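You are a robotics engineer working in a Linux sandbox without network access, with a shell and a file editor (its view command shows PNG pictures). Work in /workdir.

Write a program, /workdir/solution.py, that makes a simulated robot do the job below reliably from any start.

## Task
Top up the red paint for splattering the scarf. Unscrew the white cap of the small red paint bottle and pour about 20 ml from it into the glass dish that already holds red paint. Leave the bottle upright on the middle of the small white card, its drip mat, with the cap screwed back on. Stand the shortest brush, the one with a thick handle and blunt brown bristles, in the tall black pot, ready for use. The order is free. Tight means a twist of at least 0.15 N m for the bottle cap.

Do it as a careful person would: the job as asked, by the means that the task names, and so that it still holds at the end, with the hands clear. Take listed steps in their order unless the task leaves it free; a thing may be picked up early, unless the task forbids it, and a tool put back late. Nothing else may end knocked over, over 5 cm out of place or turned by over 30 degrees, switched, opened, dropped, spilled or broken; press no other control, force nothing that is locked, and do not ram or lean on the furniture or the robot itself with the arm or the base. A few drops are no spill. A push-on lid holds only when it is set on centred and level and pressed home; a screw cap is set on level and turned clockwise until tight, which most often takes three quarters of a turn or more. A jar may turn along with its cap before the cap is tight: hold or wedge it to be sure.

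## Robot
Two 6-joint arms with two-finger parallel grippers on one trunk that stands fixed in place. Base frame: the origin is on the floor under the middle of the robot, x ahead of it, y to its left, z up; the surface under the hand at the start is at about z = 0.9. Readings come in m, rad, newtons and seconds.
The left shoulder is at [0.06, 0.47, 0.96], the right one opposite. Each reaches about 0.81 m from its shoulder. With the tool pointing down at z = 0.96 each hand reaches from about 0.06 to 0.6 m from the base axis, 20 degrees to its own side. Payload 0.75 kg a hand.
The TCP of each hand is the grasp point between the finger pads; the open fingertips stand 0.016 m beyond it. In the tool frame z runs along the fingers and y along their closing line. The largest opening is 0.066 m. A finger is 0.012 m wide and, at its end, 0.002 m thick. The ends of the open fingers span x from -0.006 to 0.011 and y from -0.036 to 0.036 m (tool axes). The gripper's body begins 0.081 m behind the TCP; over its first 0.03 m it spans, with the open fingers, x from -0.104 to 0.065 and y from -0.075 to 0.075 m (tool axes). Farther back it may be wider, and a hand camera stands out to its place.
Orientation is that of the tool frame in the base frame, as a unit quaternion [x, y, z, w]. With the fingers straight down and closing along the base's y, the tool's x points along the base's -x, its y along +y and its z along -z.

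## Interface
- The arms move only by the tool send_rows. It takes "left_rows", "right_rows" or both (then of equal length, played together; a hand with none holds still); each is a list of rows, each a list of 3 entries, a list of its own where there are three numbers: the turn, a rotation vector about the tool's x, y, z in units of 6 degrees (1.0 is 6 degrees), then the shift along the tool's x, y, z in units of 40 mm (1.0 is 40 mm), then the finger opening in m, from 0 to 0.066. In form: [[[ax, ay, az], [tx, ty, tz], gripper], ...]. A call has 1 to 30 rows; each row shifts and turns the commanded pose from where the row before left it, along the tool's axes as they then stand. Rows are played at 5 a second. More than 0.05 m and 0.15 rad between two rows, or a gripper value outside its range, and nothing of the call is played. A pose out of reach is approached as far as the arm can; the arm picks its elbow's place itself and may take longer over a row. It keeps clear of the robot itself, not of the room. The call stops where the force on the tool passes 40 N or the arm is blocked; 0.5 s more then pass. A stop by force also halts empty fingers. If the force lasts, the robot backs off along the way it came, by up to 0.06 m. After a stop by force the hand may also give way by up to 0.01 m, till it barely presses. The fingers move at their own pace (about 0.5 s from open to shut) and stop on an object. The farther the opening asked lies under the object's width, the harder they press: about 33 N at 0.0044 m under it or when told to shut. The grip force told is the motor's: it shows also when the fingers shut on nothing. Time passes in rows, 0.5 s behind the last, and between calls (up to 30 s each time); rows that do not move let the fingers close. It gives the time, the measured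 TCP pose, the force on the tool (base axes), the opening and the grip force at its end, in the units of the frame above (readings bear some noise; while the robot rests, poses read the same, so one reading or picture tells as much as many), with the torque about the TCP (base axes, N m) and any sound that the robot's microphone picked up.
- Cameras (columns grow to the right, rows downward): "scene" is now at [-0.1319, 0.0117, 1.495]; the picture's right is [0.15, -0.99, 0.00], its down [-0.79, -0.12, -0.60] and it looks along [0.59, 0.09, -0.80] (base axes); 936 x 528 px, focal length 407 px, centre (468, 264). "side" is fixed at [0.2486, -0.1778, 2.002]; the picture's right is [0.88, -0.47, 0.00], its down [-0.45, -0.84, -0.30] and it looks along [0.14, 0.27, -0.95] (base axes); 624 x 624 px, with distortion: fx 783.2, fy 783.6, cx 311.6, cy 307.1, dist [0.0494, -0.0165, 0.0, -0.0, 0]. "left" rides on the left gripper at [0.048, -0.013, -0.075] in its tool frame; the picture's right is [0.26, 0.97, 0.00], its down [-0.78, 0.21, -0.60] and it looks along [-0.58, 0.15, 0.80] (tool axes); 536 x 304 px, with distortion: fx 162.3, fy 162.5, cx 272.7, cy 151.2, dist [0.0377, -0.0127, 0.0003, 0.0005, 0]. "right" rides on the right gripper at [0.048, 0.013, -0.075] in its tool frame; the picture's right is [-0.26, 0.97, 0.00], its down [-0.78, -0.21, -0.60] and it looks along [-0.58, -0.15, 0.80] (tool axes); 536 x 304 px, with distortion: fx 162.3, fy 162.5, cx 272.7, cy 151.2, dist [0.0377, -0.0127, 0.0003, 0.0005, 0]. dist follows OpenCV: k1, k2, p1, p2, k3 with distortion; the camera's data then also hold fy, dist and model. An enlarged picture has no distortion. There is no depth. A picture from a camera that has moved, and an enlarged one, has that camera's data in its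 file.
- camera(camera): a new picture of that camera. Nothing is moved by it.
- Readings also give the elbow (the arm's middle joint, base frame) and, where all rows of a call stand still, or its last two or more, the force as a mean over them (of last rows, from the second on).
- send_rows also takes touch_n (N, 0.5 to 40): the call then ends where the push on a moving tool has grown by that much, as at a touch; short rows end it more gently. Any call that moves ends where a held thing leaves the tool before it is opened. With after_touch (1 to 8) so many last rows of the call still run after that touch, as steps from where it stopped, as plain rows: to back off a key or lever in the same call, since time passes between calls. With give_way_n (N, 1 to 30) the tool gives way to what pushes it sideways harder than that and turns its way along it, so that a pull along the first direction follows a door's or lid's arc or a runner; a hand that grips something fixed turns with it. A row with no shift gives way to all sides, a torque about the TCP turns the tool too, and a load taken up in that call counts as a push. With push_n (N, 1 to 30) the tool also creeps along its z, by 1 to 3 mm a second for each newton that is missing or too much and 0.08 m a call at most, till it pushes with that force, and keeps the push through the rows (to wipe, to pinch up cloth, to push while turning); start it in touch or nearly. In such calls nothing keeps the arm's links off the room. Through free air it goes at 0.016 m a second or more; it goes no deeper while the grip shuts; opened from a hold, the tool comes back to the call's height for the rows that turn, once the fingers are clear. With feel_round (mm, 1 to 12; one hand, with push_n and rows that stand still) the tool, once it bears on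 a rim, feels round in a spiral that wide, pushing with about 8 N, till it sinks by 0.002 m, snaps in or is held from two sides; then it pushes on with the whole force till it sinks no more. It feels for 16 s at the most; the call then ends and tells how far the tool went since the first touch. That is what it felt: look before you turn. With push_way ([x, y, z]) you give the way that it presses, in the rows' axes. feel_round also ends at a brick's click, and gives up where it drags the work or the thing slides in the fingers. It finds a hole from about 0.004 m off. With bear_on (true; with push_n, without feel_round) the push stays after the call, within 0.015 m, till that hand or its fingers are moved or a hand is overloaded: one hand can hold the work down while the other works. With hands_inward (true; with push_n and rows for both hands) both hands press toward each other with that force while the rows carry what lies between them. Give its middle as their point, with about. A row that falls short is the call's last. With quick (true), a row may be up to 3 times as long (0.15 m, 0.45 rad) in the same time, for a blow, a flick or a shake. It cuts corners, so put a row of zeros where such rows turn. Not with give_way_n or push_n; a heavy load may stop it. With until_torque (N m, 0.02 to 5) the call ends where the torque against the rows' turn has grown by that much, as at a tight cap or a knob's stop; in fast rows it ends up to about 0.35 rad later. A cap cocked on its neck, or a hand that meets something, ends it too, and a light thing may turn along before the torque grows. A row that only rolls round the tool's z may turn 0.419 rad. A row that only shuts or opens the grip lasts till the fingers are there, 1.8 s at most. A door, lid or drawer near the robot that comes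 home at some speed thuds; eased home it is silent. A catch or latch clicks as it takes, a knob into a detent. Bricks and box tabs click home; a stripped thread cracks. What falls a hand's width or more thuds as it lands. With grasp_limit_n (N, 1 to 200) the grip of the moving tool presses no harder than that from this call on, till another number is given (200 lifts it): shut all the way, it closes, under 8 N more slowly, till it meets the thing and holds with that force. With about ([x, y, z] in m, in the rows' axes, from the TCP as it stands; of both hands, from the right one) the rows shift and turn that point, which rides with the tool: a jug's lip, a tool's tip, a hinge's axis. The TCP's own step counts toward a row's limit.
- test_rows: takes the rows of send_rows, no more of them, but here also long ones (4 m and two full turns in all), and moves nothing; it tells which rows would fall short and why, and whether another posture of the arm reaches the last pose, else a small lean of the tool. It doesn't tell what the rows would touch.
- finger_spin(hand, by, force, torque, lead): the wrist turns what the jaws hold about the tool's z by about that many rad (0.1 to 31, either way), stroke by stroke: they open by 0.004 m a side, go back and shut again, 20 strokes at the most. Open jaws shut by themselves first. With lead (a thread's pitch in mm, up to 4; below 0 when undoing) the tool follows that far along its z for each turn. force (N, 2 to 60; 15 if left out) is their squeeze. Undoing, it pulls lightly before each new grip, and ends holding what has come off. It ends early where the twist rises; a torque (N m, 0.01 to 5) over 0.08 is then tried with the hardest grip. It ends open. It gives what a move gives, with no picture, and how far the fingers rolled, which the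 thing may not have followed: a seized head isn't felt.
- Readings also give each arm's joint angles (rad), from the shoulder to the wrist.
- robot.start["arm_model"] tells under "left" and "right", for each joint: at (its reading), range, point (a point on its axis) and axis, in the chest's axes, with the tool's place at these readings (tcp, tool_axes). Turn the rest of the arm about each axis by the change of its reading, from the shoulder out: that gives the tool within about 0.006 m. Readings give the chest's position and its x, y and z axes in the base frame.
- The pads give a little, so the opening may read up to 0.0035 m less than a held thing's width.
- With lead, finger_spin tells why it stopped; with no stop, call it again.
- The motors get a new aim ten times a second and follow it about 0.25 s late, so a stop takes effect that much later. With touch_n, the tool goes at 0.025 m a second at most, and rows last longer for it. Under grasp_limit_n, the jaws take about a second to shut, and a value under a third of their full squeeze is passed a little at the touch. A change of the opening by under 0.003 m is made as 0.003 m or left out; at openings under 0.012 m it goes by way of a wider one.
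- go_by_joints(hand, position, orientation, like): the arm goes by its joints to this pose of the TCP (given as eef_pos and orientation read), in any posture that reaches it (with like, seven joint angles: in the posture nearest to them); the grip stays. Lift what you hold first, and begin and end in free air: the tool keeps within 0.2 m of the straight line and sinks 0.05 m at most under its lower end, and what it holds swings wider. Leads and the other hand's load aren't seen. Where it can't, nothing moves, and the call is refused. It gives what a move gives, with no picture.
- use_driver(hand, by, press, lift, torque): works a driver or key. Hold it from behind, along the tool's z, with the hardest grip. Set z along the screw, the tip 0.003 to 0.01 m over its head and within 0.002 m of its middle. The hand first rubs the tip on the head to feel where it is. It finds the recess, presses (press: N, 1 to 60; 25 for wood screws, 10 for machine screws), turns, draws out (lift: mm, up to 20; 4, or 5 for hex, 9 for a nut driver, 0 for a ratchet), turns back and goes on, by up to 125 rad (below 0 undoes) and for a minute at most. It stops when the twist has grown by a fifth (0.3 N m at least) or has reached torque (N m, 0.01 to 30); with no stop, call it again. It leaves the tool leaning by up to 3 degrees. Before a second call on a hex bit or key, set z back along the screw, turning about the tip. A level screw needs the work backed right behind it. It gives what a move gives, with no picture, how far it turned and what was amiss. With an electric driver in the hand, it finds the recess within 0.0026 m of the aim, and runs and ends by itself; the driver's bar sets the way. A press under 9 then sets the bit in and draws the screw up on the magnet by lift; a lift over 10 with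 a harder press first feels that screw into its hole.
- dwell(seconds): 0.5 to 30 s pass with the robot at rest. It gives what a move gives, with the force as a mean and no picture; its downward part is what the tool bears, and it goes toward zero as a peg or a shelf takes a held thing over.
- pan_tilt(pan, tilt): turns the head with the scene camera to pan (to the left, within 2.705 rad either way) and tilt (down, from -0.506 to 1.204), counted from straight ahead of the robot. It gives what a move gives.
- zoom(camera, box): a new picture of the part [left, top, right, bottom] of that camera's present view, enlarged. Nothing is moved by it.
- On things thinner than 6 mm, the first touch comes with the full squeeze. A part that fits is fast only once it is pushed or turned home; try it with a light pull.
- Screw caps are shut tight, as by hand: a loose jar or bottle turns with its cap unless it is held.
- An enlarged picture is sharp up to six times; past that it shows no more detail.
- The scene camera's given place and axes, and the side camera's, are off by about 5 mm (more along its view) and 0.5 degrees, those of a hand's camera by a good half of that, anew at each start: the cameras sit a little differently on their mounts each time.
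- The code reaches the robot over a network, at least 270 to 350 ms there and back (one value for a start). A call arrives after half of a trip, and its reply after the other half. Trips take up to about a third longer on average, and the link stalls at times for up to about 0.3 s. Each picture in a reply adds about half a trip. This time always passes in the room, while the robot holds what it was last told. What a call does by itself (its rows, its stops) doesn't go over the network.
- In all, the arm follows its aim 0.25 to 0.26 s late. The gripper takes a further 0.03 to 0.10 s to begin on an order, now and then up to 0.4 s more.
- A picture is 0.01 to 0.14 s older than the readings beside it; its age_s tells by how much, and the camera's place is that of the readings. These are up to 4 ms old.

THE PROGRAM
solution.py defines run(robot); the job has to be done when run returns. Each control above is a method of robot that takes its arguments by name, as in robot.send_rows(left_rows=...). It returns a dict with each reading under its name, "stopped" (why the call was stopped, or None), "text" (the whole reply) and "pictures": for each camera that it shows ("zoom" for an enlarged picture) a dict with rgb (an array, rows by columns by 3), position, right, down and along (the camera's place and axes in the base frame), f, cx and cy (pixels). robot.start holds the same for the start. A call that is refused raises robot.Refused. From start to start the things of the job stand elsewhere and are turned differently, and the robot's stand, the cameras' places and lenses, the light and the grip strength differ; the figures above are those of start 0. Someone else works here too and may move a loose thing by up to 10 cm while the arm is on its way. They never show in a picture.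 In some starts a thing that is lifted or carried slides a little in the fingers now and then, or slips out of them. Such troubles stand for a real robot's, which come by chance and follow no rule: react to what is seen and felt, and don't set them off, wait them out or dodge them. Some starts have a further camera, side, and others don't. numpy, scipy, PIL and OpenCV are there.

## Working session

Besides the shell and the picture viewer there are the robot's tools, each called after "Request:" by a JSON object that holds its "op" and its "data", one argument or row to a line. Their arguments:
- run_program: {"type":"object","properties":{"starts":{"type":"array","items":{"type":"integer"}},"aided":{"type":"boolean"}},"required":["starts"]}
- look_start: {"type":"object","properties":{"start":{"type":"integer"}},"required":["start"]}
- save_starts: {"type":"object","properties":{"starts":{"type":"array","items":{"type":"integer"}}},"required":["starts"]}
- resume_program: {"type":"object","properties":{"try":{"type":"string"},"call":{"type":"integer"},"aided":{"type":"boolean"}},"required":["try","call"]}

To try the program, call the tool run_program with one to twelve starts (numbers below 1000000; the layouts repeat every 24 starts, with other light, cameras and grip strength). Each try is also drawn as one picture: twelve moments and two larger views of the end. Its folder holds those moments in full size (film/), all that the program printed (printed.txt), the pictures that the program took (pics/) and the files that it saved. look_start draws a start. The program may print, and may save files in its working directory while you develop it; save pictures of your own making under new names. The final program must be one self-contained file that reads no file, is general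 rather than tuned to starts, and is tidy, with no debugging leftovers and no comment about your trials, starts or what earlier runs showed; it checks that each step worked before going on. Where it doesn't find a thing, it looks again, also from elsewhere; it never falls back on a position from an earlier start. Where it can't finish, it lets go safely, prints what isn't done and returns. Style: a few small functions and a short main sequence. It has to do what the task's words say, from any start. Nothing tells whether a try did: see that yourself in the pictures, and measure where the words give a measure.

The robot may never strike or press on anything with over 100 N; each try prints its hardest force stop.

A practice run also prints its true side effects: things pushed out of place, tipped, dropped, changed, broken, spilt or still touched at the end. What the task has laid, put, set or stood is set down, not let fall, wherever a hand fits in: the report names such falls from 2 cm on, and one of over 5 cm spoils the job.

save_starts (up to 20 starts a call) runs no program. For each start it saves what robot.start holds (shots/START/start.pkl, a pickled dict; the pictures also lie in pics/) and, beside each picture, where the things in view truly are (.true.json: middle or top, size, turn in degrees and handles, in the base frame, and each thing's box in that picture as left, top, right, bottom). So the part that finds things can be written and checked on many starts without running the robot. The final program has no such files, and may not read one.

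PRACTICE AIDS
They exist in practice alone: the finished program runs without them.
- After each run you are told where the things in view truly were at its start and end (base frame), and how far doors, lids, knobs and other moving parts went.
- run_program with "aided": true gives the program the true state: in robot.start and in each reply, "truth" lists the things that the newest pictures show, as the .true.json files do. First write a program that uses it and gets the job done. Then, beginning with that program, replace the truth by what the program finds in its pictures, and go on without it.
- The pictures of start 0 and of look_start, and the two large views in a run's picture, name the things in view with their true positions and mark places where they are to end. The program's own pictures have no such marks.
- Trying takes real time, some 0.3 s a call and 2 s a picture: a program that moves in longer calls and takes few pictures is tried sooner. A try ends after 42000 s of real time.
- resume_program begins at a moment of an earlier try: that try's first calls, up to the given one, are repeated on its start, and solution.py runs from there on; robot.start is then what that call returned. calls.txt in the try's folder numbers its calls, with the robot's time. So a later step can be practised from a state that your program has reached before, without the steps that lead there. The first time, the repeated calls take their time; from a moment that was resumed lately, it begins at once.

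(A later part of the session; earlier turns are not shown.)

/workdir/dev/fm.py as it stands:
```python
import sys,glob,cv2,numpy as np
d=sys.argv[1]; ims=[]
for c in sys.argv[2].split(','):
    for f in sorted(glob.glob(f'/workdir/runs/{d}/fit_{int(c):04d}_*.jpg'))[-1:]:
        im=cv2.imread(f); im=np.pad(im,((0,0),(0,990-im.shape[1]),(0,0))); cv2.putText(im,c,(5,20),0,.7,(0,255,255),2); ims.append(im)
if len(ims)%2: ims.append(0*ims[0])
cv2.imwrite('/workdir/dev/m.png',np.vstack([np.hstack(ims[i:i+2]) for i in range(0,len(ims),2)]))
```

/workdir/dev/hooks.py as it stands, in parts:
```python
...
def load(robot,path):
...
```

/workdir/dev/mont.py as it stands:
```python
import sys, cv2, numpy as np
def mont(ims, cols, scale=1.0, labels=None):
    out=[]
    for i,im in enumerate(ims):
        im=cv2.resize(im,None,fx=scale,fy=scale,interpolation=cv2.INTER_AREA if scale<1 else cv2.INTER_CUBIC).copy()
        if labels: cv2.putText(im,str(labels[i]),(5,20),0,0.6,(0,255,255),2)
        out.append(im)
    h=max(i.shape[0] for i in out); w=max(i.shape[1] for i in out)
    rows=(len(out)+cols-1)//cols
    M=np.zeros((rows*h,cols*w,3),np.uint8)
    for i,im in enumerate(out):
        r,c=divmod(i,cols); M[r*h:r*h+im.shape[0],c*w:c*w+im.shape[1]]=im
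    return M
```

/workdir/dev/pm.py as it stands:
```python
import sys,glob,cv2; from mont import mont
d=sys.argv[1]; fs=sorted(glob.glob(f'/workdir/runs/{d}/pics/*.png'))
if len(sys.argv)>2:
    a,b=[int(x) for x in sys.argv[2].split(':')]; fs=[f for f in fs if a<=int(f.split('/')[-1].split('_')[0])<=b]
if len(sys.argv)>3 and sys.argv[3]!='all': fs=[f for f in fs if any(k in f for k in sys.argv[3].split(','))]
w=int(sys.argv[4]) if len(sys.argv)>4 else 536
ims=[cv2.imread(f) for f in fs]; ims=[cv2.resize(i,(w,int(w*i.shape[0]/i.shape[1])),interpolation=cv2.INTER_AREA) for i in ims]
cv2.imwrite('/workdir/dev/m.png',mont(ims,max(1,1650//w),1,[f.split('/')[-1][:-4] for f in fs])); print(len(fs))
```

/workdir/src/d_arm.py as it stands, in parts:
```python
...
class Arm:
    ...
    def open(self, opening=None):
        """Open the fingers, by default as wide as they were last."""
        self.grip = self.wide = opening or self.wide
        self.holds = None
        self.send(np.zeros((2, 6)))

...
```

```bash
cd /workdir; for s in 12 13 14 15 16 17 18 19 20 21 22 23; do echo "#### $s"; grep '^[a-z_]*: \|STOPPED\|SOUND\|calibrated\|poured\|in pot\|brush plans' runs/032_start$s/printed.txt | grep -v 'torque grew' | cut -c1-170 | uniq | awk '{k=$0; if(!(k in seen)){seen[k]=1; printf "%s | ", $0}} END{print ""}' | cut -c1-1300; done
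```

```text
#### 12
[74] calibrated 0.8678 [0.04294 0.06392 0.1219 0.3059] | [77] in pot [ 4.6  8.2 24.1 25.7 26.2 26.5] | [86] brush plans 0.01601 0.0261 | [146] brush plans 0.02618 0 | [191] in pot [ 13.4  24.6  73.7  91.2  95.2 116.3] | open_bottle: the bottle is not where it was | [338] poured 0 | [347] poured -0.04887 | [356] poured 0.02318 | [365] poured 8.313 | [374] poured 16.7 | [383] poured 20.29 | 
#### 13
[77] calibrated 0.8925 [0.09201 0.05662 0.2152 0.105] | [80] in pot [ 3.7  8.  14.9 16.4 17.1 17.7] | [87] brush plans 0.0131 0.02603 | [139] brush plans 0.02619 0 | [188] in pot [  9.1  15.1  25.1  40.5  78.9 115.4] | [313] poured 0 | [322] poured 0.1487 | [331] poured 0.1905 | [340] poured 9.982 | [349] poured 18.18 | 
#### 14
[75] calibrated 0.8675 [0.1016 0.0951 0.02761 0.02474] | [78] in pot [ 5.2  9.1 16.  16.9 17.5 17.9] | [87] brush plans 0.02044 0 | [111] send_rows STOPPED: stopped in row 8 (right hand): the held thing left the tool; the commanded pose is now the measured one | stand_brush: the right arm was stopped (stopped in row 8 (right hand): the held thing left the tool; the commanded pose is now the measured one) | [121] in pot [ 5.1  9.1 16.1 17.1 17.6 18. ] | [131] brush plans 0 0 | stand_brush: there is no room to bring the brush to the pot | [136] in pot [ 5.1  9.2 16.2 17.2 17.7 18.1] | [146] brush plans 0 0 | [151] in pot [ 5.1  9.2 16.2 17.  17.4 17.8] | [161] brush plans 0 0 | [305] poured 0 | [314] poured 0.002191 | [323] poured -0.01492 | [332] poured 5.919 | [341] poured 16.67 | [350] poured 20.9 | close_bottle: the cap went on crooked | 
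#### 15
[76] calibrated 0.8839 [0.04961 0.03426 0.6435 0.1211] | [79] in pot [ 5.2  7.9 16.5 17.4 17.7 18. ] | [88] brush plans 0.0203 0 | [129] in pot [ 10.1  20.5  43.5  79.7 100.5 127.5] | [264] poured 0 | [273] poured -0.1814 | [282] poured -0.1599 | [291] poured 6.251 | [300] poured 16.23 | [309] poured 19.73 | 
#### 16
prepare: the pot was not found | 
#### 17
[77] calibrated 0.8277 [0.03775 1.92 0.08238 0.1171] | [80] in pot [ 4.6  8.4 16.9 18.6 19.7 20.5] | [89] brush plans 0.01603 0.02614 | [147] brush plans 0.02641 0 | [168] send_rows STOPPED: stopped in row 6 (right hand): the held thing left the tool; the commanded pose is now the measured one | stand_brush: the right arm was stopped (stopped in row 6 (right hand): the held thing left the tool; the commanded pose is now the measured one) | [179] in pot [ 4.5  8.5 17.  18.8 19.8 20.6] | [188] brush plans 0.02275 0 | stand_brush: the brush is not where it was | [200] in pot [ 4.4  8.5 17.  18.8 19.8 20.6] | [209] brush plans 0.02648 0 | [252] in pot [  9.8  16.2  25.9  41.6  98.5 125.1] | [356] send_rows STOPPED: stopped in row 6 (right hand): the held thing left the tool; the commanded pose is now the measured one | open_bottle: the cap does not turn | open_bottle: the bottle is not where it was | place_bottle: the bottle is not on the middle of the card | 
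#### 18
[68] calibrated 0.8771 [0.07452 0.001975 0.03963 0.1435] | [71] in pot [ 4.5  8.5 18.1 19.7 20.7 21.2] | [78] brush plans 0.01598 0.02612 | [135] brush plans 0.0263 0 | [182] in pot [11.5 19.2 30.4 55.8 62.2 78.8] | stand_brush: the brush is not in the pot | [187] in pot [11.3 19.1 30.4 55.3 62.6 78.4] | [210] brush plans 0 0 | stand_brush: there is no room to bring the brush to the pot | [215] in pot [11.3 18.9 30.4 54.3 62.6 81.4] | stand_brush: the brush was not found | [242] in pot [11.2 18.8 30.5 54.1 63.3 74.9] | open_bottle: the brush was not found | place_bottle: the brush was not found | 
#### 19
[76] calibrated 0.8634 [0.1053 0.0865 0.1055 0.01332] | [79] in pot [ 6.6 14.4 25.3 26.6 27.9 28.7] | [88] brush plans 0.01475 0.01399 | [137] in pot [  9.5  25.8 103.6 150.  176.9 186.7] | [169] send_rows STOPPED: stopped in row 8 (right hand): the held thing left the tool; the commanded pose is now the measured one | [169] SOUND heard thud | open_bottle: the right arm was stopped (stopped in row 8 (right hand): the held thing left the tool; the commanded pose is now the measured one) | open_bottle: the bottle was not found | place_bottle: the bottle was not found | 
#### 20
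[76] calibrated 0.8322 [0.07988 0.1441 0.5766 0.06078] | [79] in pot [ 3.8  5.9 14.  15.4 15.8 16. ] | [88] brush plans 0.02632 0 | [126] in pot [ 8.8 13.9 25.2 40.8 49.4 61.1] | stand_brush: the brush is not in the pot | [131] in pot [ 8.5 13.9 25.3 40.9 50.  61.3] | [152] brush plans 0 0 | stand_brush: there is no room to bring the brush to the pot | [157] in pot [ 8.4 13.9 25.2 41.8 49.8 60.7] | [179] brush plans 0 0 | [184] in pot [ 8.7 14.  25.2 41.2 50.7 61.7] | stand_brush: the brush was not found | [374] poured 0 | [383] poured 0.05861 | [392] poured 2.443 | [401] poured 12.24 | [410] poured 18.49 | place_bottle: the brush was not found | place_bottle: the bottle is not on the middle of the card | 
#### 21
[74] calibrated 0.8174 [0.2478 0.2034 0.08265 0.1427] | [77] in pot [ 6.6 14.  22.2 23.5 24.1 24.7] | [86] brush plans 0.01271 0.01252 | [137] in pot [  7.   25.9 106.3 116.5 120.7 124. ] | open_bottle: the right hand does not hold the cap | [255] SOUND heard thud, thud | open_bottle: the bottle was not found | place_bottle: the bottle was not found | 
#### 22
[76] calibrated 0.8447 [0.162 0.3212 0.09116 0.08518] | [79] in pot [ 6.1  9.8 22.7 25.1 25.9 26.4] | [88] brush plans 0.02615 0 | [140] in pot [11.5 20.1 44.4 77.8 91.3 96. ] | [273] poured 0 | [282] poured 0.04341 | [291] poured 0.02049 | [300] poured 0.2294 | [309] poured 9.959 | [318] poured 16.58 | [327] poured 16.79 | [336] poured 16.86 | pour: the left hand does not hold the body | pour: there is no room to hold the bottle | close_bottle: there is no room to hold the bottle | 
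#### 23
[77] calibrated 0.8034 [0.07392 0.09898 0.09465 0.2077] | [80] in pot [ 3.2  6.  13.7 14.9 15.5 15.8] | [89] brush plans 0.02617 0 | [131] in pot [ 9.2 14.6 22.6 43.8 65.6 94.5] | open_bottle: the bottle is not where it was | open_bottle: the cap and the bottle's neck cannot be made out | [306] poured 0 | [315] poured 0.01556 | [324] poured 0.0348 | [333] poured 4.596 | [342] poured 15.13 | [351] poured 19.37 | 
```

```bash
cd /workdir && ls runs/032_start16 | grep -v '^fit_' | head -20; sed -n 1,80p runs/032_start16/calls.txt | cut -c1-110 | awk 'NR>14' | paste - - | cut -c1-200; ls runs/032_start16/pics | grep png | head -40 | tr '\n' ' '
```

```text
c0000_prepare.pkl
c0089_prepare.pkl
c0110_prepare.pkl
c0132_prepare.pkl
c0153_free_hands.pkl
calls.txt
film
film.png
pics
printed.txt
solution.py
15 24.7 s zoom	16 25.7 s zoom
17 26.1 s zoom	18 26.6 s zoom
19 27.0 s zoom	20 34.3 s send_rows
21 38.1 s send_rows	22 39.4 s dwell
23 39.6 s camera	24 44.6 s send_rows
25 45.9 s dwell	26 46.2 s camera
27 53.3 s send_rows	28 55.5 s send_rows
29 56.8 s dwell	30 57.0 s camera
31 64.3 s send_rows	32 66.7 s send_rows
33 68.0 s dwell	34 68.3 s camera
35 75.3 s send_rows	36 79.9 s send_rows
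37 81.2 s dwell	38 81.5 s camera
39 88.5 s send_rows	40 90.9 s send_rows
41 92.2 s dwell	42 92.5 s camera
43 99.5 s send_rows	44 104.3 s send_rows
45 111.4 s send_rows	46 116.6 s send_rows
47 117.9 s dwell	48 118.2 s camera
49 125.2 s send_rows	50 132.2 s send_rows
51 134.9 s send_rows	52 136.2 s dwell
53 136.5 s camera	54 143.5 s send_rows
55 146.3 s send_rows	56 147.6 s dwell
57 147.8 s camera	58 152.6 s send_rows
59 153.9 s dwell	60 154.2 s camera
61 161.2 s send_rows	62 164.2 s send_rows
63 165.6 s dwell	64 165.9 s camera
65 172.7 s send_rows	66 174.0 s dwell
67 174.3 s camera	68 181.3 s send_rows
69 186.3 s send_rows	70 193.8 s zoom
71 195.5 s zoom	72 196.4 s zoom
73 197.9 s zoom	74 198.7 s zoom
75 199.3 s zoom	76 199.8 s zoom
77 202.0 s zoom	78 204.1 s pan_tilt
79 204.4 s camera	80 204.8 s zoom
000_left.png 000_right.png 000_scene.png 000_side.png 007_scene.png 008_zoom.png 009_zoom.png 010_zoom.png 011_zoom.png 013_zoom.png 014_zoom.png 015_zoom.png 016_zoom.png 017_zoom.png 018_zoom.png 020_zoom.png 021_zoom.png 022_zoom.png 023_zoom.png 029_left.png 033_left.png 038_left.png 043_left.png 049_left.png 054_left.png 063_right.png 070_right.png 075_right.png 079_right.png 084_right.png 088_right.png 092_zoom.png 093_zoom.png 094_zoom.png 096_zoom.png 097_zoom.png 098_zoom.png 099_zoom.png 100_zoom.png 102_scene.png 
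```

View /workdir/runs/032_start16/film.png

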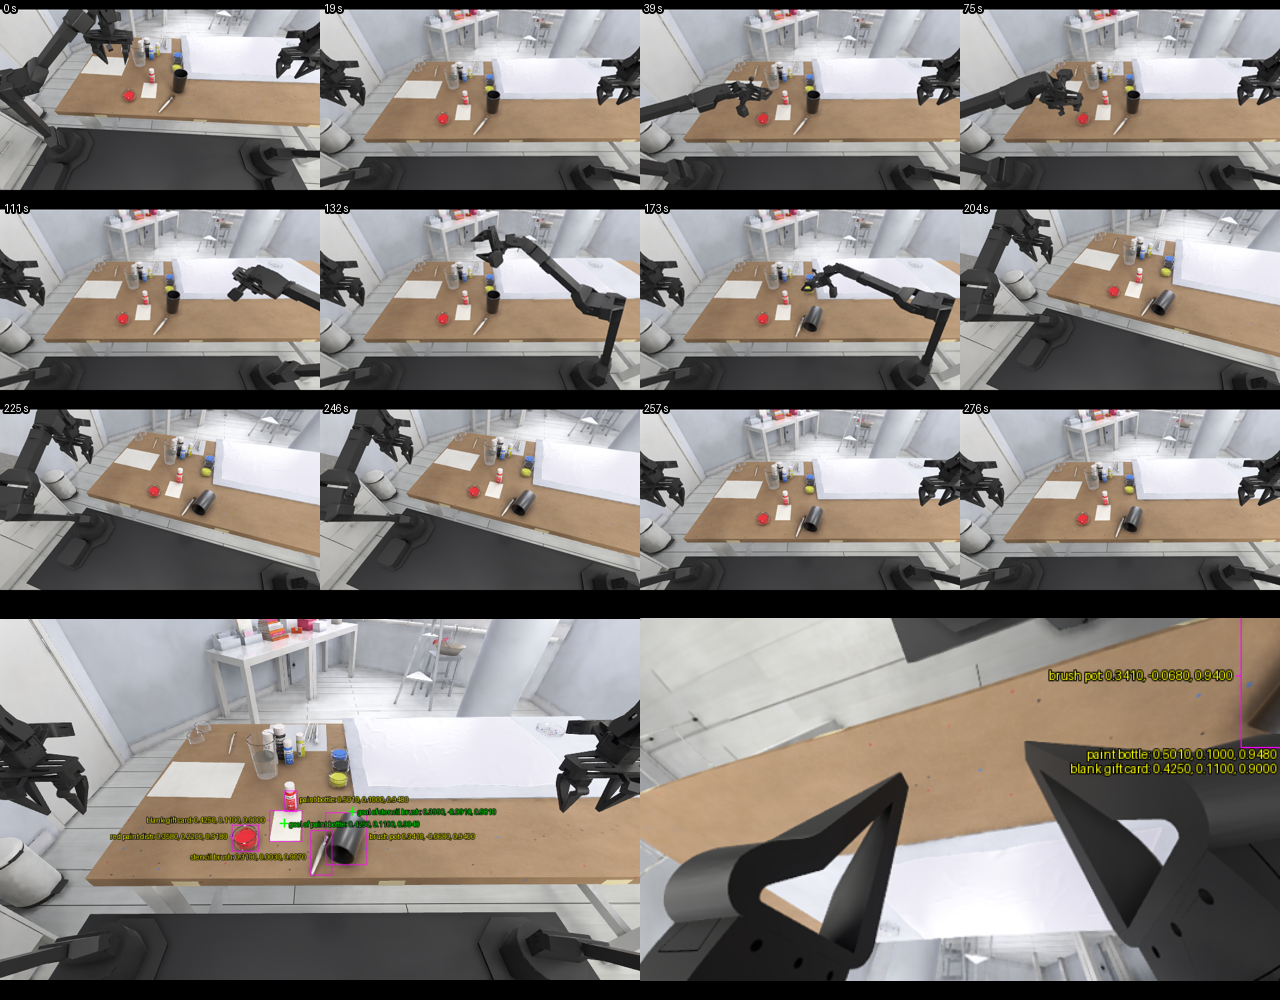

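```bash
cd /workdir/dev && python pm.py 032_start16 63:88 right 536; python - <<'EOF'
import json,glob
for f in sorted(glob.glob('/workdir/runs/032_start16/pics/0[6-8]*_right.json')):
    d=json.load(open(f)); print(f[-15:],{k:v for k,v in d.items() if k in('position','along','down')})
EOF
ls /workdir/runs/032_start16/film
```

```text
6
/063_right.json {'position': [0.3334, -0.1793, 1.1742], 'down': [-0.6786, -0.6437, -0.3539], 'along': [0.6051, -0.2167, -0.7661]}
/070_right.json {'position': [0.4967, -0.0755, 1.1011], 'down': [-0.7854, -0.1623, 0.5973], 'along': [-0.4799, 0.7691, -0.4221]}
/075_right.json {'position': [0.1732, -0.0474, 1.0925], 'down': [0.0638, 0.0729, 0.9953], 'along': [0.3611, 0.9281, -0.0911]}
/079_right.json {'position': [0.3501, -0.1422, 1.1641], 'down': [0.6378, -0.7489, 0.1799], 'along': [0.7532, 0.5575, -0.3492]}
/084_right.json {'position': [0.1264, 0.0324, 1.1628], 'down': [0.2769, -0.722, 0.6342], 'along': [0.9326, 0.361, 0.0037]}
/088_right.json {'position': [0.457, -0.0663, 1.1712], 'down': [-0.689, -0.7192, -0.0891], 'along': [-0.2502, 0.3515, -0.9021]}
00_0s.png
01_19s.png
02_39s.png
03_75s.png
04_111s.png
05_132s.png
06_173s.png
07_204s.png
08_225s.png
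09_246s.png
10_257s.png
11_276s.png
```

View /workdir/dev/m.png

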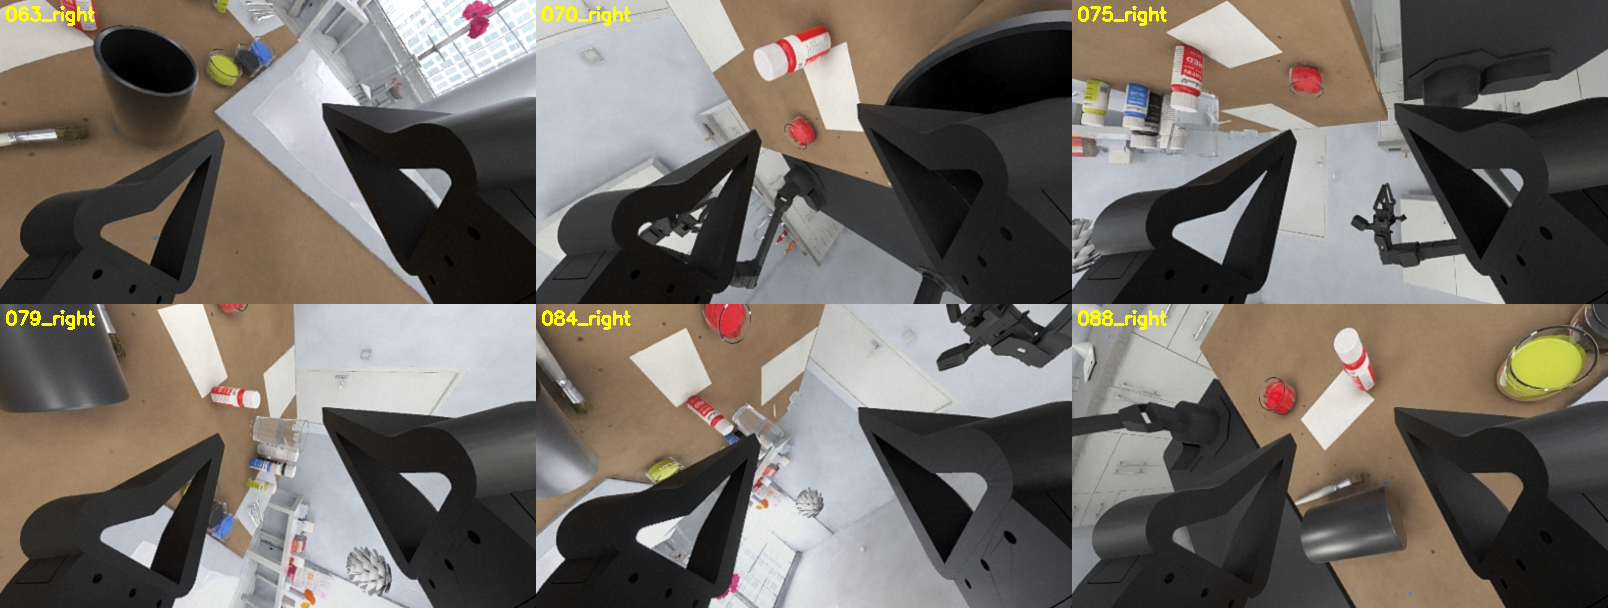

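```bash
cd /workdir && grep -v 'line ' runs/032_start14/printed.txt | sed -n 14,48p | cut -c1-200; ls runs/032_start14/*.pkl; ls runs/032_start14/pics | grep png | sed -n 50,75p | tr '\n' ' '
```

```text
[75] calibrated 0.8675 [0.1016 0.0951 0.02761 0.02474]
== c0075_stand_brush call 75 t 176.8
[77] search pot 0.6372 [ 0.586 -0.109]
[78] in pot [ 5.2  9.1 16.  16.9 17.5 17.9]
[82] search table edge 0.8945 [ 0.245 -0.022]
[83] search card 0.9865 [ 0.431 -0.087]
[84] search pot 0.6372 [ 0.586 -0.109]
[85] search dish 0.8395 [0.455 0.017]
[86] search bottle 0.8136 [ 0.508 -0.097]
[87] search brush 0.9296 [ 0.308 -0.175]
[87] brush plans 0.02044 0
[92] look brush [-0.6 -0.4 -0.  -0.   0.   7.5] 0.8272
[97] look brush [ 0.5  0.1  0.   0.  -0.   8. ] 0.8293
[105] grasp brush right 0.0133 32.6
[110] held brush [  0.3  -0.5  -0.   -0.1 -37.7   2.5] 0.7534 [true [52.1  4.1 20.8] 0]
[111] send_rows STOPPED: stopped in row 8 (right hand): the held thing left the tool; the commanded pose is now the measured one
stand_brush: the right arm was stopped (stopped in row 8 (right hand): the held thing left the tool; the commanded pose is now the measured one)
== c0118_stand_brush call 118 t 266.2
[120] search pot 0.6169 [ 0.586 -0.109]
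[121] in pot [ 5.1  9.1 16.1 17.1 17.6 18. ]
[125] search table edge 0.8932 [ 0.245 -0.022]
[126] search card 0.8811 [ 0.431 -0.087]
[127] search pot 0.6574 [ 0.586 -0.109]
[128] search dish 0.8401 [0.455 0.017]
[129] search bottle 0.8038 [ 0.508 -0.097]
[131] search brush 0.4584 [0.753 0.048]
[131] brush plans 0 0
stand_brush: there is no room to bring the brush to the pot
== c0133_stand_brush call 133 t 283.7
[135] search pot 0.627 [ 0.586 -0.109]
[136] in pot [ 5.1  9.2 16.2 17.2 17.7 18.1]
[140] search table edge 0.8972 [ 0.245 -0.026]
[141] search card 0.8787 [ 0.431 -0.087]
[142] search pot 0.6169 [ 0.586 -0.109]
[143] search dish 0.8406 [0.455 0.017]
runs/032_start14/c0000_prepare.pkl
runs/032_start14/c0075_stand_brush.pkl
runs/032_start14/c0118_stand_brush.pkl
runs/032_start14/c0133_stand_brush.pkl
runs/032_start14/c0148_stand_brush.pkl
runs/032_start14/c0163_open_bottle.pkl
runs/032_start14/c0292_pour.pkl
runs/032_start14/c0350_close_bottle.pkl
runs/032_start14/c0458_close_bottle.pkl
runs/032_start14/c0591_close_bottle.pkl
runs/032_start14/c0722_free_hands.pkl
runs/032_start14/c0731_place_bottle.pkl
108_zoom.png 110_zoom.png 116_right.png 121_right.png 134_right.png 135_zoom.png 146_zoom.png 147_zoom.png 148_zoom.png 149_zoom.png 150_zoom.png 151_zoom.png 152_zoom.png 153_zoom.png 154_zoom.png 155_zoom.png 157_zoom.png 158_zoom.png 159_zoom.png 162_zoom.png 163_zoom.png 164_zoom.png 165_zoom.png 166_zoom.png 167_zoom.png 168_zoom.png 
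```

```bash
cd /workdir && grep -v 'line ' runs/032_start17/printed.txt | grep -v 'search \(card\|table\|dish\|pot\)' | sed -n 6,62p | cut -c1-200
```

```text
[77] calibrated 0.8277 [0.03775 1.92 0.08238 0.1171]
== c0077_stand_brush call 77 t 184.2
[80] in pot [ 4.6  8.4 16.9 18.6 19.7 20.5]
[88] search bottle 0.8486 [0.508 0.002]
[89] search brush 0.8754 [ 0.293 -0.083]
[89] brush plans 0.01603 0.02614
[94] look brush [ 1.   0.3  0.   0.  -0.   2. ] 0.7667
[100] look brush [-0.   0.3  0.  -0.  -0.  -1.4] 0.7356
[108] grasp brush right 0.0126 31.9
[113] held brush [  0.8  -0.6  -0.3   0.5 -40.2   2.2] 0.863 [true [44.7  2.3  8.7] 1]
[117] held brush [ 0.7  0.5 -0.  -0.5 17.6  3.4] 0.8819 [true [38.7  6.8  9.1] 1]
[133] sink right 5.746 [ 0.251 -0.552  0.187] n=11 (-1.3 0.1 10.9) (-0.5 0.4 9.0) (1.7 -0.8 6.9) (1.0 -1.2 4.2) (-1.3 0.0 1.2) (-0.6 0.7 0.1) (-0.5 0.9 -0.0)
[146] search bottle 0.8263 [0.508 0.002]
[147] search brush 0.9003 [ 0.314 -0.099]
[147] brush plans 0.02641 0
[152] look brush [ 1.3 -0.1  0.  -0.  -0.  -3.4] 0.7791
[158] look brush [-0.   0.2  0.   0.  -0.   5.3] 0.8171
[162] grasp brush right 0.0129 31.9
[167] held brush [  0.2  -0.4  -0.    0.1 -15.2   1.4] 0.8615 [true [47.1  6.4 19.1] 1]
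[168] send_rows STOPPED: stopped in row 6 (right hand): the held thing left the tool; the commanded pose is now the measured one
stand_brush: the right arm was stopped (stopped in row 6 (right hand): the held thing left the tool; the commanded pose is now the measured one)
== c0176_stand_brush call 176 t 367.9
[179] in pot [ 4.5  8.5 17.  18.8 19.8 20.6]
[187] search bottle 0.8438 [0.508 0.002]
[188] search brush 0.9432 [ 0.313 -0.066]
[188] brush plans 0.02275 0
[193] look brush [ -1.4 -27.7   0.    0.    0.  222.4] 0.1515
stand_brush: the brush is not where it was
== c0197_stand_brush call 197 t 415.4
[200] in pot [ 4.4  8.5 17.  18.8 19.8 20.6]
[208] search bottle 0.8429 [0.508 0.002]
[209] search brush 0.8515 [ 0.294 -0.159]
[209] brush plans 0.02648 0
[214] look brush [ 0.9  0.4 -0.   0.   0.  -3.8] 0.6471
[220] look brush [-0.2  0.2  0.   0.  -0.   1.5] 0.6463
[224] grasp brush right 0.0129 32.7
[229] held brush [ -0.1  -0.6   0.2  -0.4 -17.8   4.4] 0.92 [true [47.3  6.4 19.9] 90]
[234] held brush [-1.3 -0.1  0.   0.1  1.2  0. ] 0.8792 [true [47.2  3.9 15.5] 91]
[252] in pot [  9.8  16.2  25.9  41.6  98.5 125.1]
== c0252_open_bottle call 252 t 506.6
[260] search bottle 0.8534 [0.508 0.002]
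[265] look bottle [ 0.6 -1.   0.  -0.   0.   0. ] 0.8737
[273] look bottle [-0.108 -0.007  0.    -0.     0.     0.   ] 0.7979
[278] grasp bottle left 0.0273 18.7
[283] held bottle [ -1.    0.1   0.6   0.1 -22.2   0.1] 0.8427 [true [-39.4   6.1  18.8] 2]
[288] held bottle [-0.2  0.1 -0.1 -1.6 -4.1 -2.4] 0.85 [true [-40.1   2.7  18.1] 1]
[302] sink left 9.63 [0.095 0.251 0.247] n=10 (-0.1 0.5 13.2) (-0.3 0.9 10.9) (-0.1 0.5 6.3) (-0.1 0.5 2.7) (0.1 -0.3 1.5) (0.4 -1.4 1.3) (0.1 -1.4 1.2)
[316] search bottle 0.7657 [ 0.285 -0.058]
[322] look bottle [ 3.2 -0.8 -0.  -0.  -0.   0. ] 0.6627
[328] look bottle [-0.42   0.206 -0.     0.    -0.    -0.   ] 0.5976
[336] grasp bottle left 0.028 32
[342] look bottle [-2.3  1.4  0.  -0.  -0.   0. ] 0.8904
[347] look bottle [-0.242  0.112 -0.    -0.     0.    -0.   ] 0.863
[350] grasp bottle right 0.029 32.3
[356] send_rows STOPPED: stopped in row 6 (right hand): the held thing left the tool; the commanded pose is now the measured one
open_bottle: the cap does not turn
== c0363_open_bottle call 363 t 718.6
```

```bash
cd /workdir && grep -v 'line ' runs/032_start17/printed.txt | grep -v 'search \(card\|table\|dish\|pot\)' | sed -n 63,90p | cut -c1-200; sed -n 348,366p runs/032_start17/calls.txt | tr '\n' ';'; ls runs/032_start17/pics | grep png | awk -F_ '$1>395 && $1<480' | tr '\n' ' '
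```

```text
[369] look bottle [ 7.9 14.1 -0.  -0.   0.  -0. ] 0.629
open_bottle: the bottle is not where it was
== c0373_open_bottle call 373 t 747.7
[379] look bottle [ 8.4 13.8  0.  -0.  -0.   0. ] 0.6349
open_bottle: the bottle is not where it was
== c0383_open_bottle call 383 t 776.6
[389] look bottle [ 8. 14. -0. -0.  0. -0.] 0.7031
open_bottle: the bottle is not where it was
== c0393_free_hands call 393 t 805.4
== c0400_place_bottle call 400 t 834.3
[408] search bottle 0.3757 [ 0.288 -0.052]
[413] look bottle [ 0.4  8.2 -0.  -0.  -0.   0. ] 0.5612
[420] look bottle [-1.2  1.  -0.   0.  -0.  -0. ] 0.4725
[424] grasp bottle left 0.0294 17.9
[429] held bottle [-1.7 -0.2  3.8  0.7 77.3 -0.6] 0.5366 [true [25.9 -9.6 34.4] 8]
[433] held bottle [ -2.7  -0.4   2.6  -0.4 131.8   0.7] 0.5172 [true [31.1 -8.8 29. ] 14]
[445] sink left 11.73 [-0.214  0.651  0.021] n=8 (0.2 0.2 15.3) (-0.2 0.9 13.9) (-0.3 0.7 13.6) (-0.4 -0.1 14.1) (-0.6 0.2 12.9) (-0.7 -0.2 12.2) (0.4 -0.1 9.7)
[458] search bottle 0.3767 [0.418 0.028]
[458] on card 21.03
place_bottle: the bottle is not on the middle of the card
== c0460_place_bottle call 460 t 921.2
[468] search bottle 0.3765 [0.418 0.029]
[473] look bottle [ 0.5  2.6 -0.  -0.  -0.   0. ] 0.5368
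[480] look bottle [-1.9  0.3  0.   0.  -0.  -0. ] 0.5161
[486] grasp bottle left 0.0294 18.7
[491] held bottle [-2.7 -0.2 13.2  1.5 70.9 -1.3] 0.4845 [true [24.8 -8.6 34.4] 3]
[495] held bottle [ -3.6   0.7   8.3  -2.1 -88.9   0.9] 0.5668 [true [24.4 -8.8 35.3] 4]
[511] sink left 5.287 [-0.107  0.349 -0.036] n=11 (-0.3 -0.1 13.3) (-0.4 -0.3 11.7) (-0.9 0.5 8.1) (-0.6 0.2 7.6) (-0.6 -0.4 6.5) (-0.6 0.4 1.2) (-0.5 0.3 -0.6)
348 675.7 s send_rows;349 676.8 s send_rows;350 678.3 s send_rows;351 685.1 s send_rows;352 690.9 s send_rows;353 692.4 s send_rows;354 695.5 s send_rows;355 696.9 s send_rows;356 699.3 s send_rows;357 700.8 s dwell;358 702.2 s send_rows;359 705.3 s send_rows;360 706.3 s send_rows;361 713.2 s send_rows;362 717.2 s send_rows;363 718.6 s dwell;364 718.9 s zoom;365 720.6 s send_rows;366 727.5 s send_rows;409_zoom.png 415_right.png 420_zoom.png 425_right.png 431_zoom.png 436_right.png 449_zoom.png 450_zoom.png 451_zoom.png 452_zoom.png 453_zoom.png 454_zoom.png 455_zoom.png 456_zoom.png 461_left.png 469_left.png 477_left.png 478_zoom.png 
```

View /workdir/runs/032_start17/film.png

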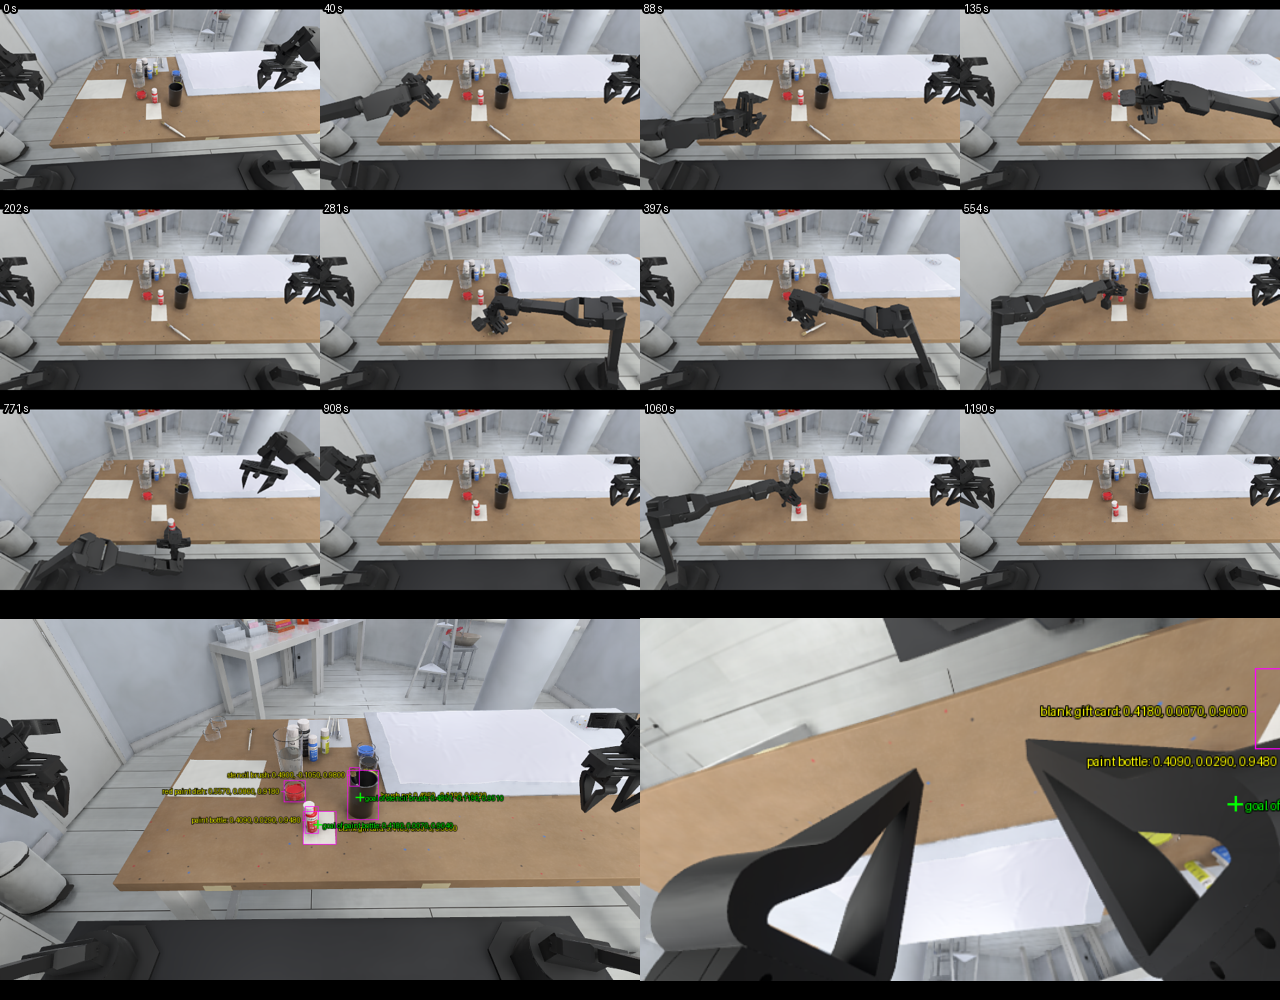

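```bash
cd /workdir/dev && python - <<'EOF'
import cv2,numpy as np
from mont import mont
d='/workdir/runs/032_start17/pics/'
fs=['409_zoom','415_right','425_right','454_zoom','456_zoom','461_left','469_left','477_left','478_zoom']
ims=[cv2.imread(d+f+'.png') for f in fs]; ims=[cv2.resize(i,(536,int(536*i.shape[0]/i.shape[1])),interpolation=cv2.INTER_AREA) for i in ims]
cv2.imwrite('m.png',mont(ims,3,1,fs))
EOF
```

```text
(no output)
```

View /workdir/dev/m.png

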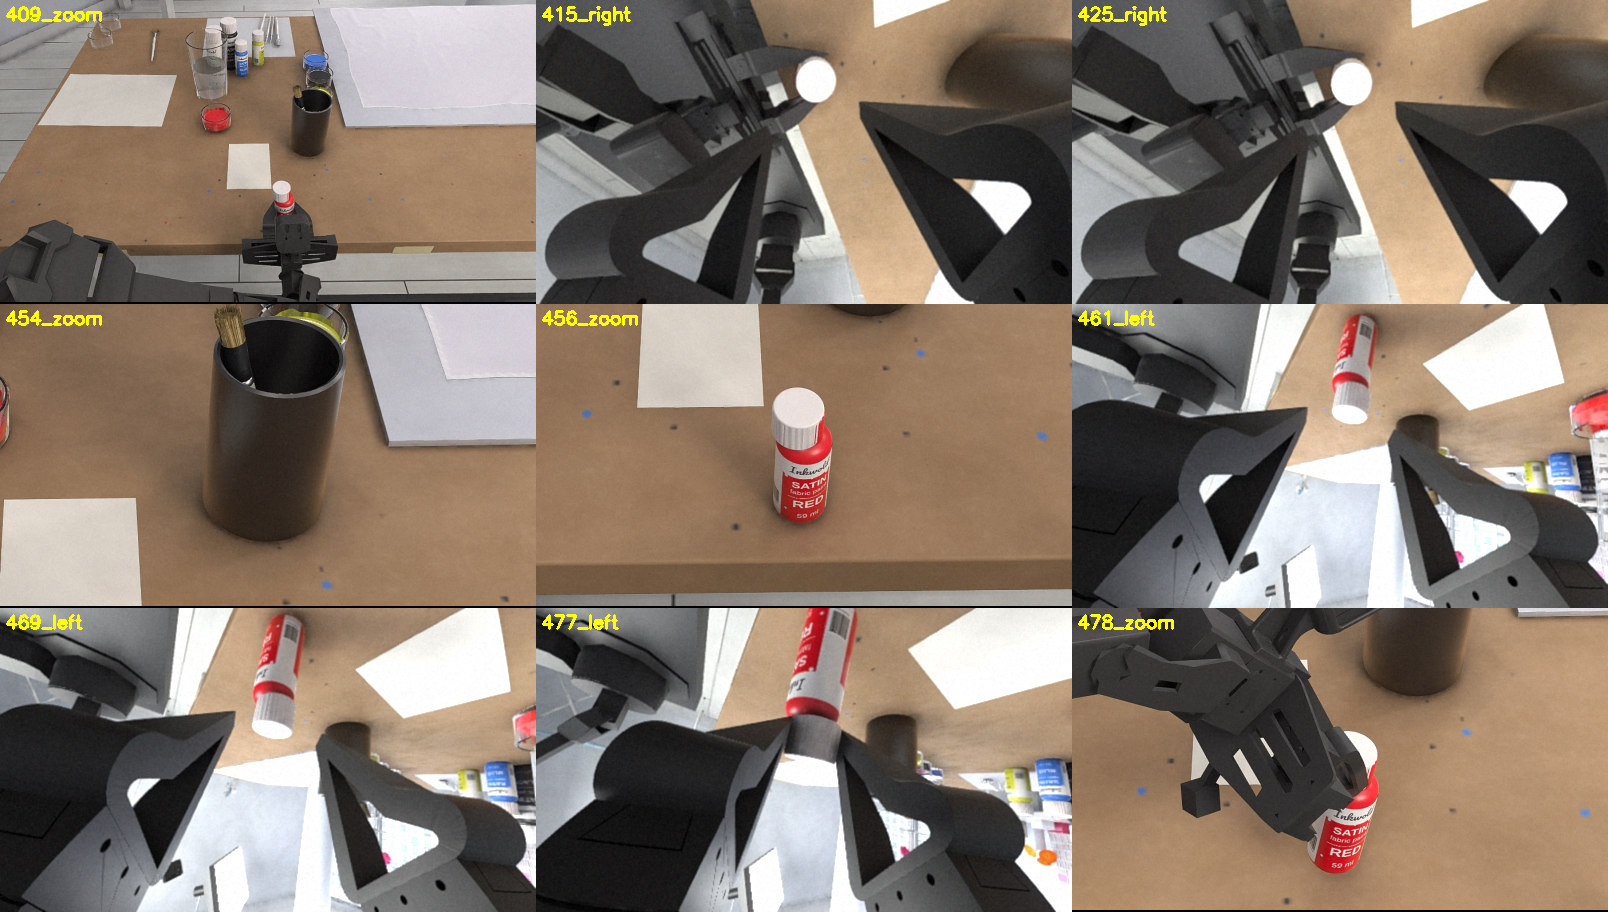

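```bash
cd /workdir && grep -v 'line ' runs/032_start22/printed.txt | grep -v 'search \(card\|table\|dish\|pot\)' | awk '/open_bottle call/{f=1} f' | sed -n 1,66p | cut -c1-170
```

```text
== c0140_open_bottle call 140 t 302.7
[147] search bottle 0.7383 [ 0.558 -0.095]
[152] look bottle [-1.3  0.   0.  -0.   0.   0. ] 0.9651
[159] look bottle [ 0.009  0.237  0.    -0.     0.     0.   ] 0.8929
[165] grasp bottle right 0.0288 18.3
[170] held bottle [ 0.4  0.2  1.4  1.3 30.1 -1.9] 0.8955 [true [37.7 -6.1 20. ] 2]
[176] held bottle [ 0.007 -0.611 -0.611  0.265 -0.855 -0.372] 0.9041 [true [33.   7.4 25.7] 1]
[192] sink right 9.91 [ 0.624 -0.651 -0.167] n=12 (0.0 -0.3 7.3) (-0.4 -0.8 4.9) (-0.6 -0.8 4.1) (-0.6 -0.7 1.2) (-0.6 -0.4 1.0) (-0.1 0.2 1.0) (-0.5 0.6 0.7)
[205] search bottle 0.7515 [ 0.333 -0.06 ]
[212] look bottle [ 2.4 -1.   0.  -0.  -0.  -0. ] 0.5181
[219] look bottle [ 4.2  1.4 -0.  -0.  -0.  -0. ] 0.4878
[223] grasp bottle left 0.0278 26.4
[229] look bottle [-6.6  2.5  0.  -0.  -0.  -0. ] 0.92
[238] look bottle [ 0.188  0.43  -0.    -0.    -0.    -0.   ] 0.831
[245] grasp bottle right 0.0288 27.1
[253] pull 0.09993 14.26
[260] pair [0.7122 0.8645] [ 3.2  0.4 38.3] [ 0.008 -0.007  1.   ] [-0.019 -0.017  1.   ] 0.8994
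== c0260_pour call 260 t 518.4
[270] pour plan 0.01388 0.03262 [ 0. 30.]
[273] level 0.8837 [[17 14.31] [21.9 5.824] [23.8 7.082] [27.6 4.652]]
[273] poured 0
[275] base 2 0.96 [true [ -7.6  -3.2 -10.1] 3]
[278] dish below 33 0.6985
[280] tilt 76 [-1.6 -2.9 -4.4  7.6  0.7  7. ] [[0.492 0.071 0.972] 100 77]
[282] level 0.907 [[17 14.35] [21.8 5.805] [23.8 6.963] [27.6 4.716]]
[282] poured 0.04341
[284] base 0 0.9539 [true [ -8.1  -3.4 -10.9] 2]
[287] dish below 40 0.6944
[289] tilt 82 [-0.2 -1.9 -3.8  7.2  5.7 -3.9] [[0.491 0.072 0.972] 109 83]
[291] level 0.8837 [[17 14.41] [21.9 5.724] [23.8 7.024] [27.6 4.658]]
[291] poured 0.02049
[293] base 0 0.953 [true [ -7.8  -3.7 -10.8] 1]
[296] dish below 40 0.77
[298] tilt 88 [ 0.9 -1.2 -3.6  8.2  9.1 -1.2] [[0.489 0.073 0.979] 116 87]
[300] level 0.9302 [[17.1 14.26] [21.8 5.786] [23.8 7.011] [27.6 4.754]]
[300] poured 0.2294
[302] base -3 0.9743 [true [ -5.8  -3.1 -14. ] 0]
[305] dish below 35 0.8113
[307] tilt 94 [ 1.4 -2.  -4.2  6.4  9.1  2.9] [[0.493 0.075 0.984] 124 93]
[309] level 0.907 [[20.2 14.73] [23.8 7.045] [27.6 4.862]]
[309] poured 9.959
[311] base 0 0.9724 [true [ -5.8  -3.2 -14.4] 1]
[314] dish below 24 0.8032
[316] tilt 97.82 [ 0.9 -2.5 -5.8 11.4  3.6  1.2] [[0.495 0.076 0.988] 129 97]
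[318] level 0.8605 [[22.3 14.72] [27.6 4.916]]
[318] poured 16.58
[320] base 1 0.9635 [true [ -6.8  -3.6 -16.6] 1]
[323] dish below 35 0.7856
[325] tilt 98.98 [-0.7 -4.4 -5.1 12.3  6.3  5.9] [[0.496 0.078 0.994] 129 96]
[327] level 0.8605 [[22.4 14.77] [27.6 4.863]]
[327] poured 16.79
[329] base -1 0.9857 [true [ -5.8  -2.7 -19.9] 3]
[332] dish below 38 0.7753
[334] tilt 100.1 [ 0.4 -2.9 -4.9  6.5  4.4 -3.9] [[0.496 0.08 0.994] 131 97]
[336] level 0.8605 [[22.4 14.69] [27.6 4.84]]
[336] poured 16.86
pour: the left hand does not hold the body
== c0346_pour call 346 t 729.9
[357] search bottle 0.6192 [0.517 0.272]
pour: there is no room to hold the bottle
== c0359_pour call 359 t 750.0
[368] search bottle 0.6192 [0.517 0.272]
pour: there is no room to hold the bottle
== c0370_pour call 370 t 761.7
[379] search bottle 0.6192 [0.517 0.272]
pour: there is no room to hold the bottle
```

```bash
cd /workdir && cat runs/032_start21/printed.txt | grep -v 'search \(card\|table\|dish\|pot\)' | awk '/open_bottle call/{f=1} f' | sed -n 1,42p | cut -c1-170; echo; cat runs/032_start19/printed.txt | grep -v 'search \(card\|table\|dish\|pot\)' | awk '/open_bottle call/{f=1} f' | sed -n 1,16p | cut -c1-170
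```

```text
== c0137_open_bottle call 137 t 281.3
[145] search bottle 0.829 [ 0.552 -0.054]
[150] look bottle [ 1.6 -3.   0.  -0.  -0.  -0. ] 0.8256
[157] line right [-0.2  0.4  3.3]
[159] look bottle [ 0.338  0.158  0.     0.    -0.     0.   ] 0.8193
[162] line right [0.676 0.924 0.729]
[163] grasp bottle right 0.0284 15.9
[166] line right [-0.1  0.7  1.7]
[169] held bottle [ 1.7 -1.  -1.2 -0.8 -3.1  1. ] 0.7619 [true [39.   6.6 22.1] 2]
[174] held bottle [  0.2  -0.4   0.3   1.2 -20.3  -1.8] 0.8906 [true [40.1  2.6 20.1] 1]
[176] line right [-0.7 -1.2 -1.6]
[188] sink right 11.03 [-0.092 -0.55   0.063] n=10 (0.1 1.0 12.1) (0.0 0.7 10.9) (-0.4 0.5 8.7) (-0.3 0.5 5.1) (-0.3 0.4 3.4) (0.4 -0.3 2.4) (0.7 -0.5 2.3)
[191] line right [-0.4 -1.  -2. ]
[202] search bottle 0.4588 [ 0.328 -0.056]
[209] look bottle [ 2.3 -2.6 -0.  -0.  -0.  -0. ] 0.8471
[213] line left [-0.5  0.8 -4.3]
[215] look bottle [-0.638  0.358 -0.     0.    -0.     0.   ] 0.8095
[223] line left [ 0.6  1.9 -0.5]
[224] grasp bottle left 0.0285 26.5
[230] look bottle [-3.3  5.9  0.   0.   0.  -0. ] 0.6667
[234] line right [-0.019 -0.304  0.939]
[236] look bottle [ 0.342 -0.679  0.     0.    -0.    -0.   ] 0.5857
[239] line right [-0.411 -0.698 -0.518]
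[240] grasp bottle right 0.0314 26.7
open_bottle: the right hand does not hold the cap
[250] line right [1.3 1.1 2.7]
[255] SOUND heard thud, thud
[256] line left [-1.  -0.6  4.8]
== c0260_open_bottle call 260 t 524.5
[267] search bottle 0.33 None
[270] search bottle 0.33 None
[273] search bottle 0.33 None
open_bottle: the bottle was not found
== c0277_open_bottle call 277 t 542.0
[284] search bottle 0.33 None
[287] search bottle 0.33 None
[290] search bottle 0.33 None
open_bottle: the bottle was not found
== c0294_open_bottle call 294 t 559.5
[301] search bottle 0.33 None
[304] search bottle 0.33 None
[307] search bottle 0.33 None

== c0137_open_bottle call 137 t 294.2
[145] search bottle 0.8284 [ 0.507 -0.046]
[150] look bottle [ 2.2 -1.1  0.  -0.   0.   0. ] 0.8588
[155] line right [-3.2 -0.3 -1.5]
[157] look bottle [-0.597 -0.091  0.    -0.     0.     0.   ] 0.7857
[161] line right [ 1.1 -0.1 -0.1]
[162] grasp bottle right 0.0274 18.3
[165] line right [-0.1  0.5  1.5]
[168] held bottle [ -0.    0.1  -3.   -2.9 -42.1   4.1] 0.8667 [true [39.2 -2.6 17.3] 2]
[169] send_rows STOPPED: stopped in row 8 (right hand): the held thing left the tool; the commanded pose is now the measured one
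[169] SOUND heard thud
open_bottle: the right arm was stopped (stopped in row 8 (right hand): the held thing left the tool; the commanded pose is now the measured one)
[174] line right [-0.2  2.   1.6]
== c0177_open_bottle call 177 t 367.1
[185] search bottle 0.33 None
[189] search bottle 0.33 None
```

```bash
cd /workdir/dev && ls ../runs/032_start21/pics | grep png | awk -F_ '$1>225 && $1<310' | tr '\n' ' '; sed -n 238,260p ../runs/032_start21/calls.txt | tr '\n' ';'; ls ../runs/032_start21/film; python fm.py 032_start21 202,209,215,230,236
```

```text
228_zoom.png 229_zoom.png 230_zoom.png 232_zoom.png 233_zoom.png 234_zoom.png 235_zoom.png 236_zoom.png 244_left.png 250_left.png 261_zoom.png 267_right.png 273_right.png 301_zoom.png 302_zoom.png 303_zoom.png 304_zoom.png 305_zoom.png 306_zoom.png 307_zoom.png 309_scene.png 238 455.8 s send_rows;239 456.8 s send_rows;240 458.8 s send_rows;241 466.2 s send_rows;242 471.9 s send_rows;243 473.4 s send_rows;244 476.4 s send_rows;245 478.4 s send_rows;246 479.7 s dwell;247 481.2 s send_rows;248 484.0 s send_rows;249 485.1 s send_rows;250 486.2 s send_rows;251 493.1 s send_rows;252 497.7 s send_rows;253 499.0 s dwell;254 500.5 s send_rows;255 503.3 s send_rows;256 504.4 s send_rows;257 511.3 s send_rows;258 515.1 s send_rows;259 522.3 s send_rows;260 524.5 s send_rows;00_0s.png
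01_54s.png
02_106s.png
03_183s.png
04_257s.png
05_401s.png
06_534s.png
07_571s.png
08_589s.png
09_609s.png
10_627s.png
11_647s.png
```

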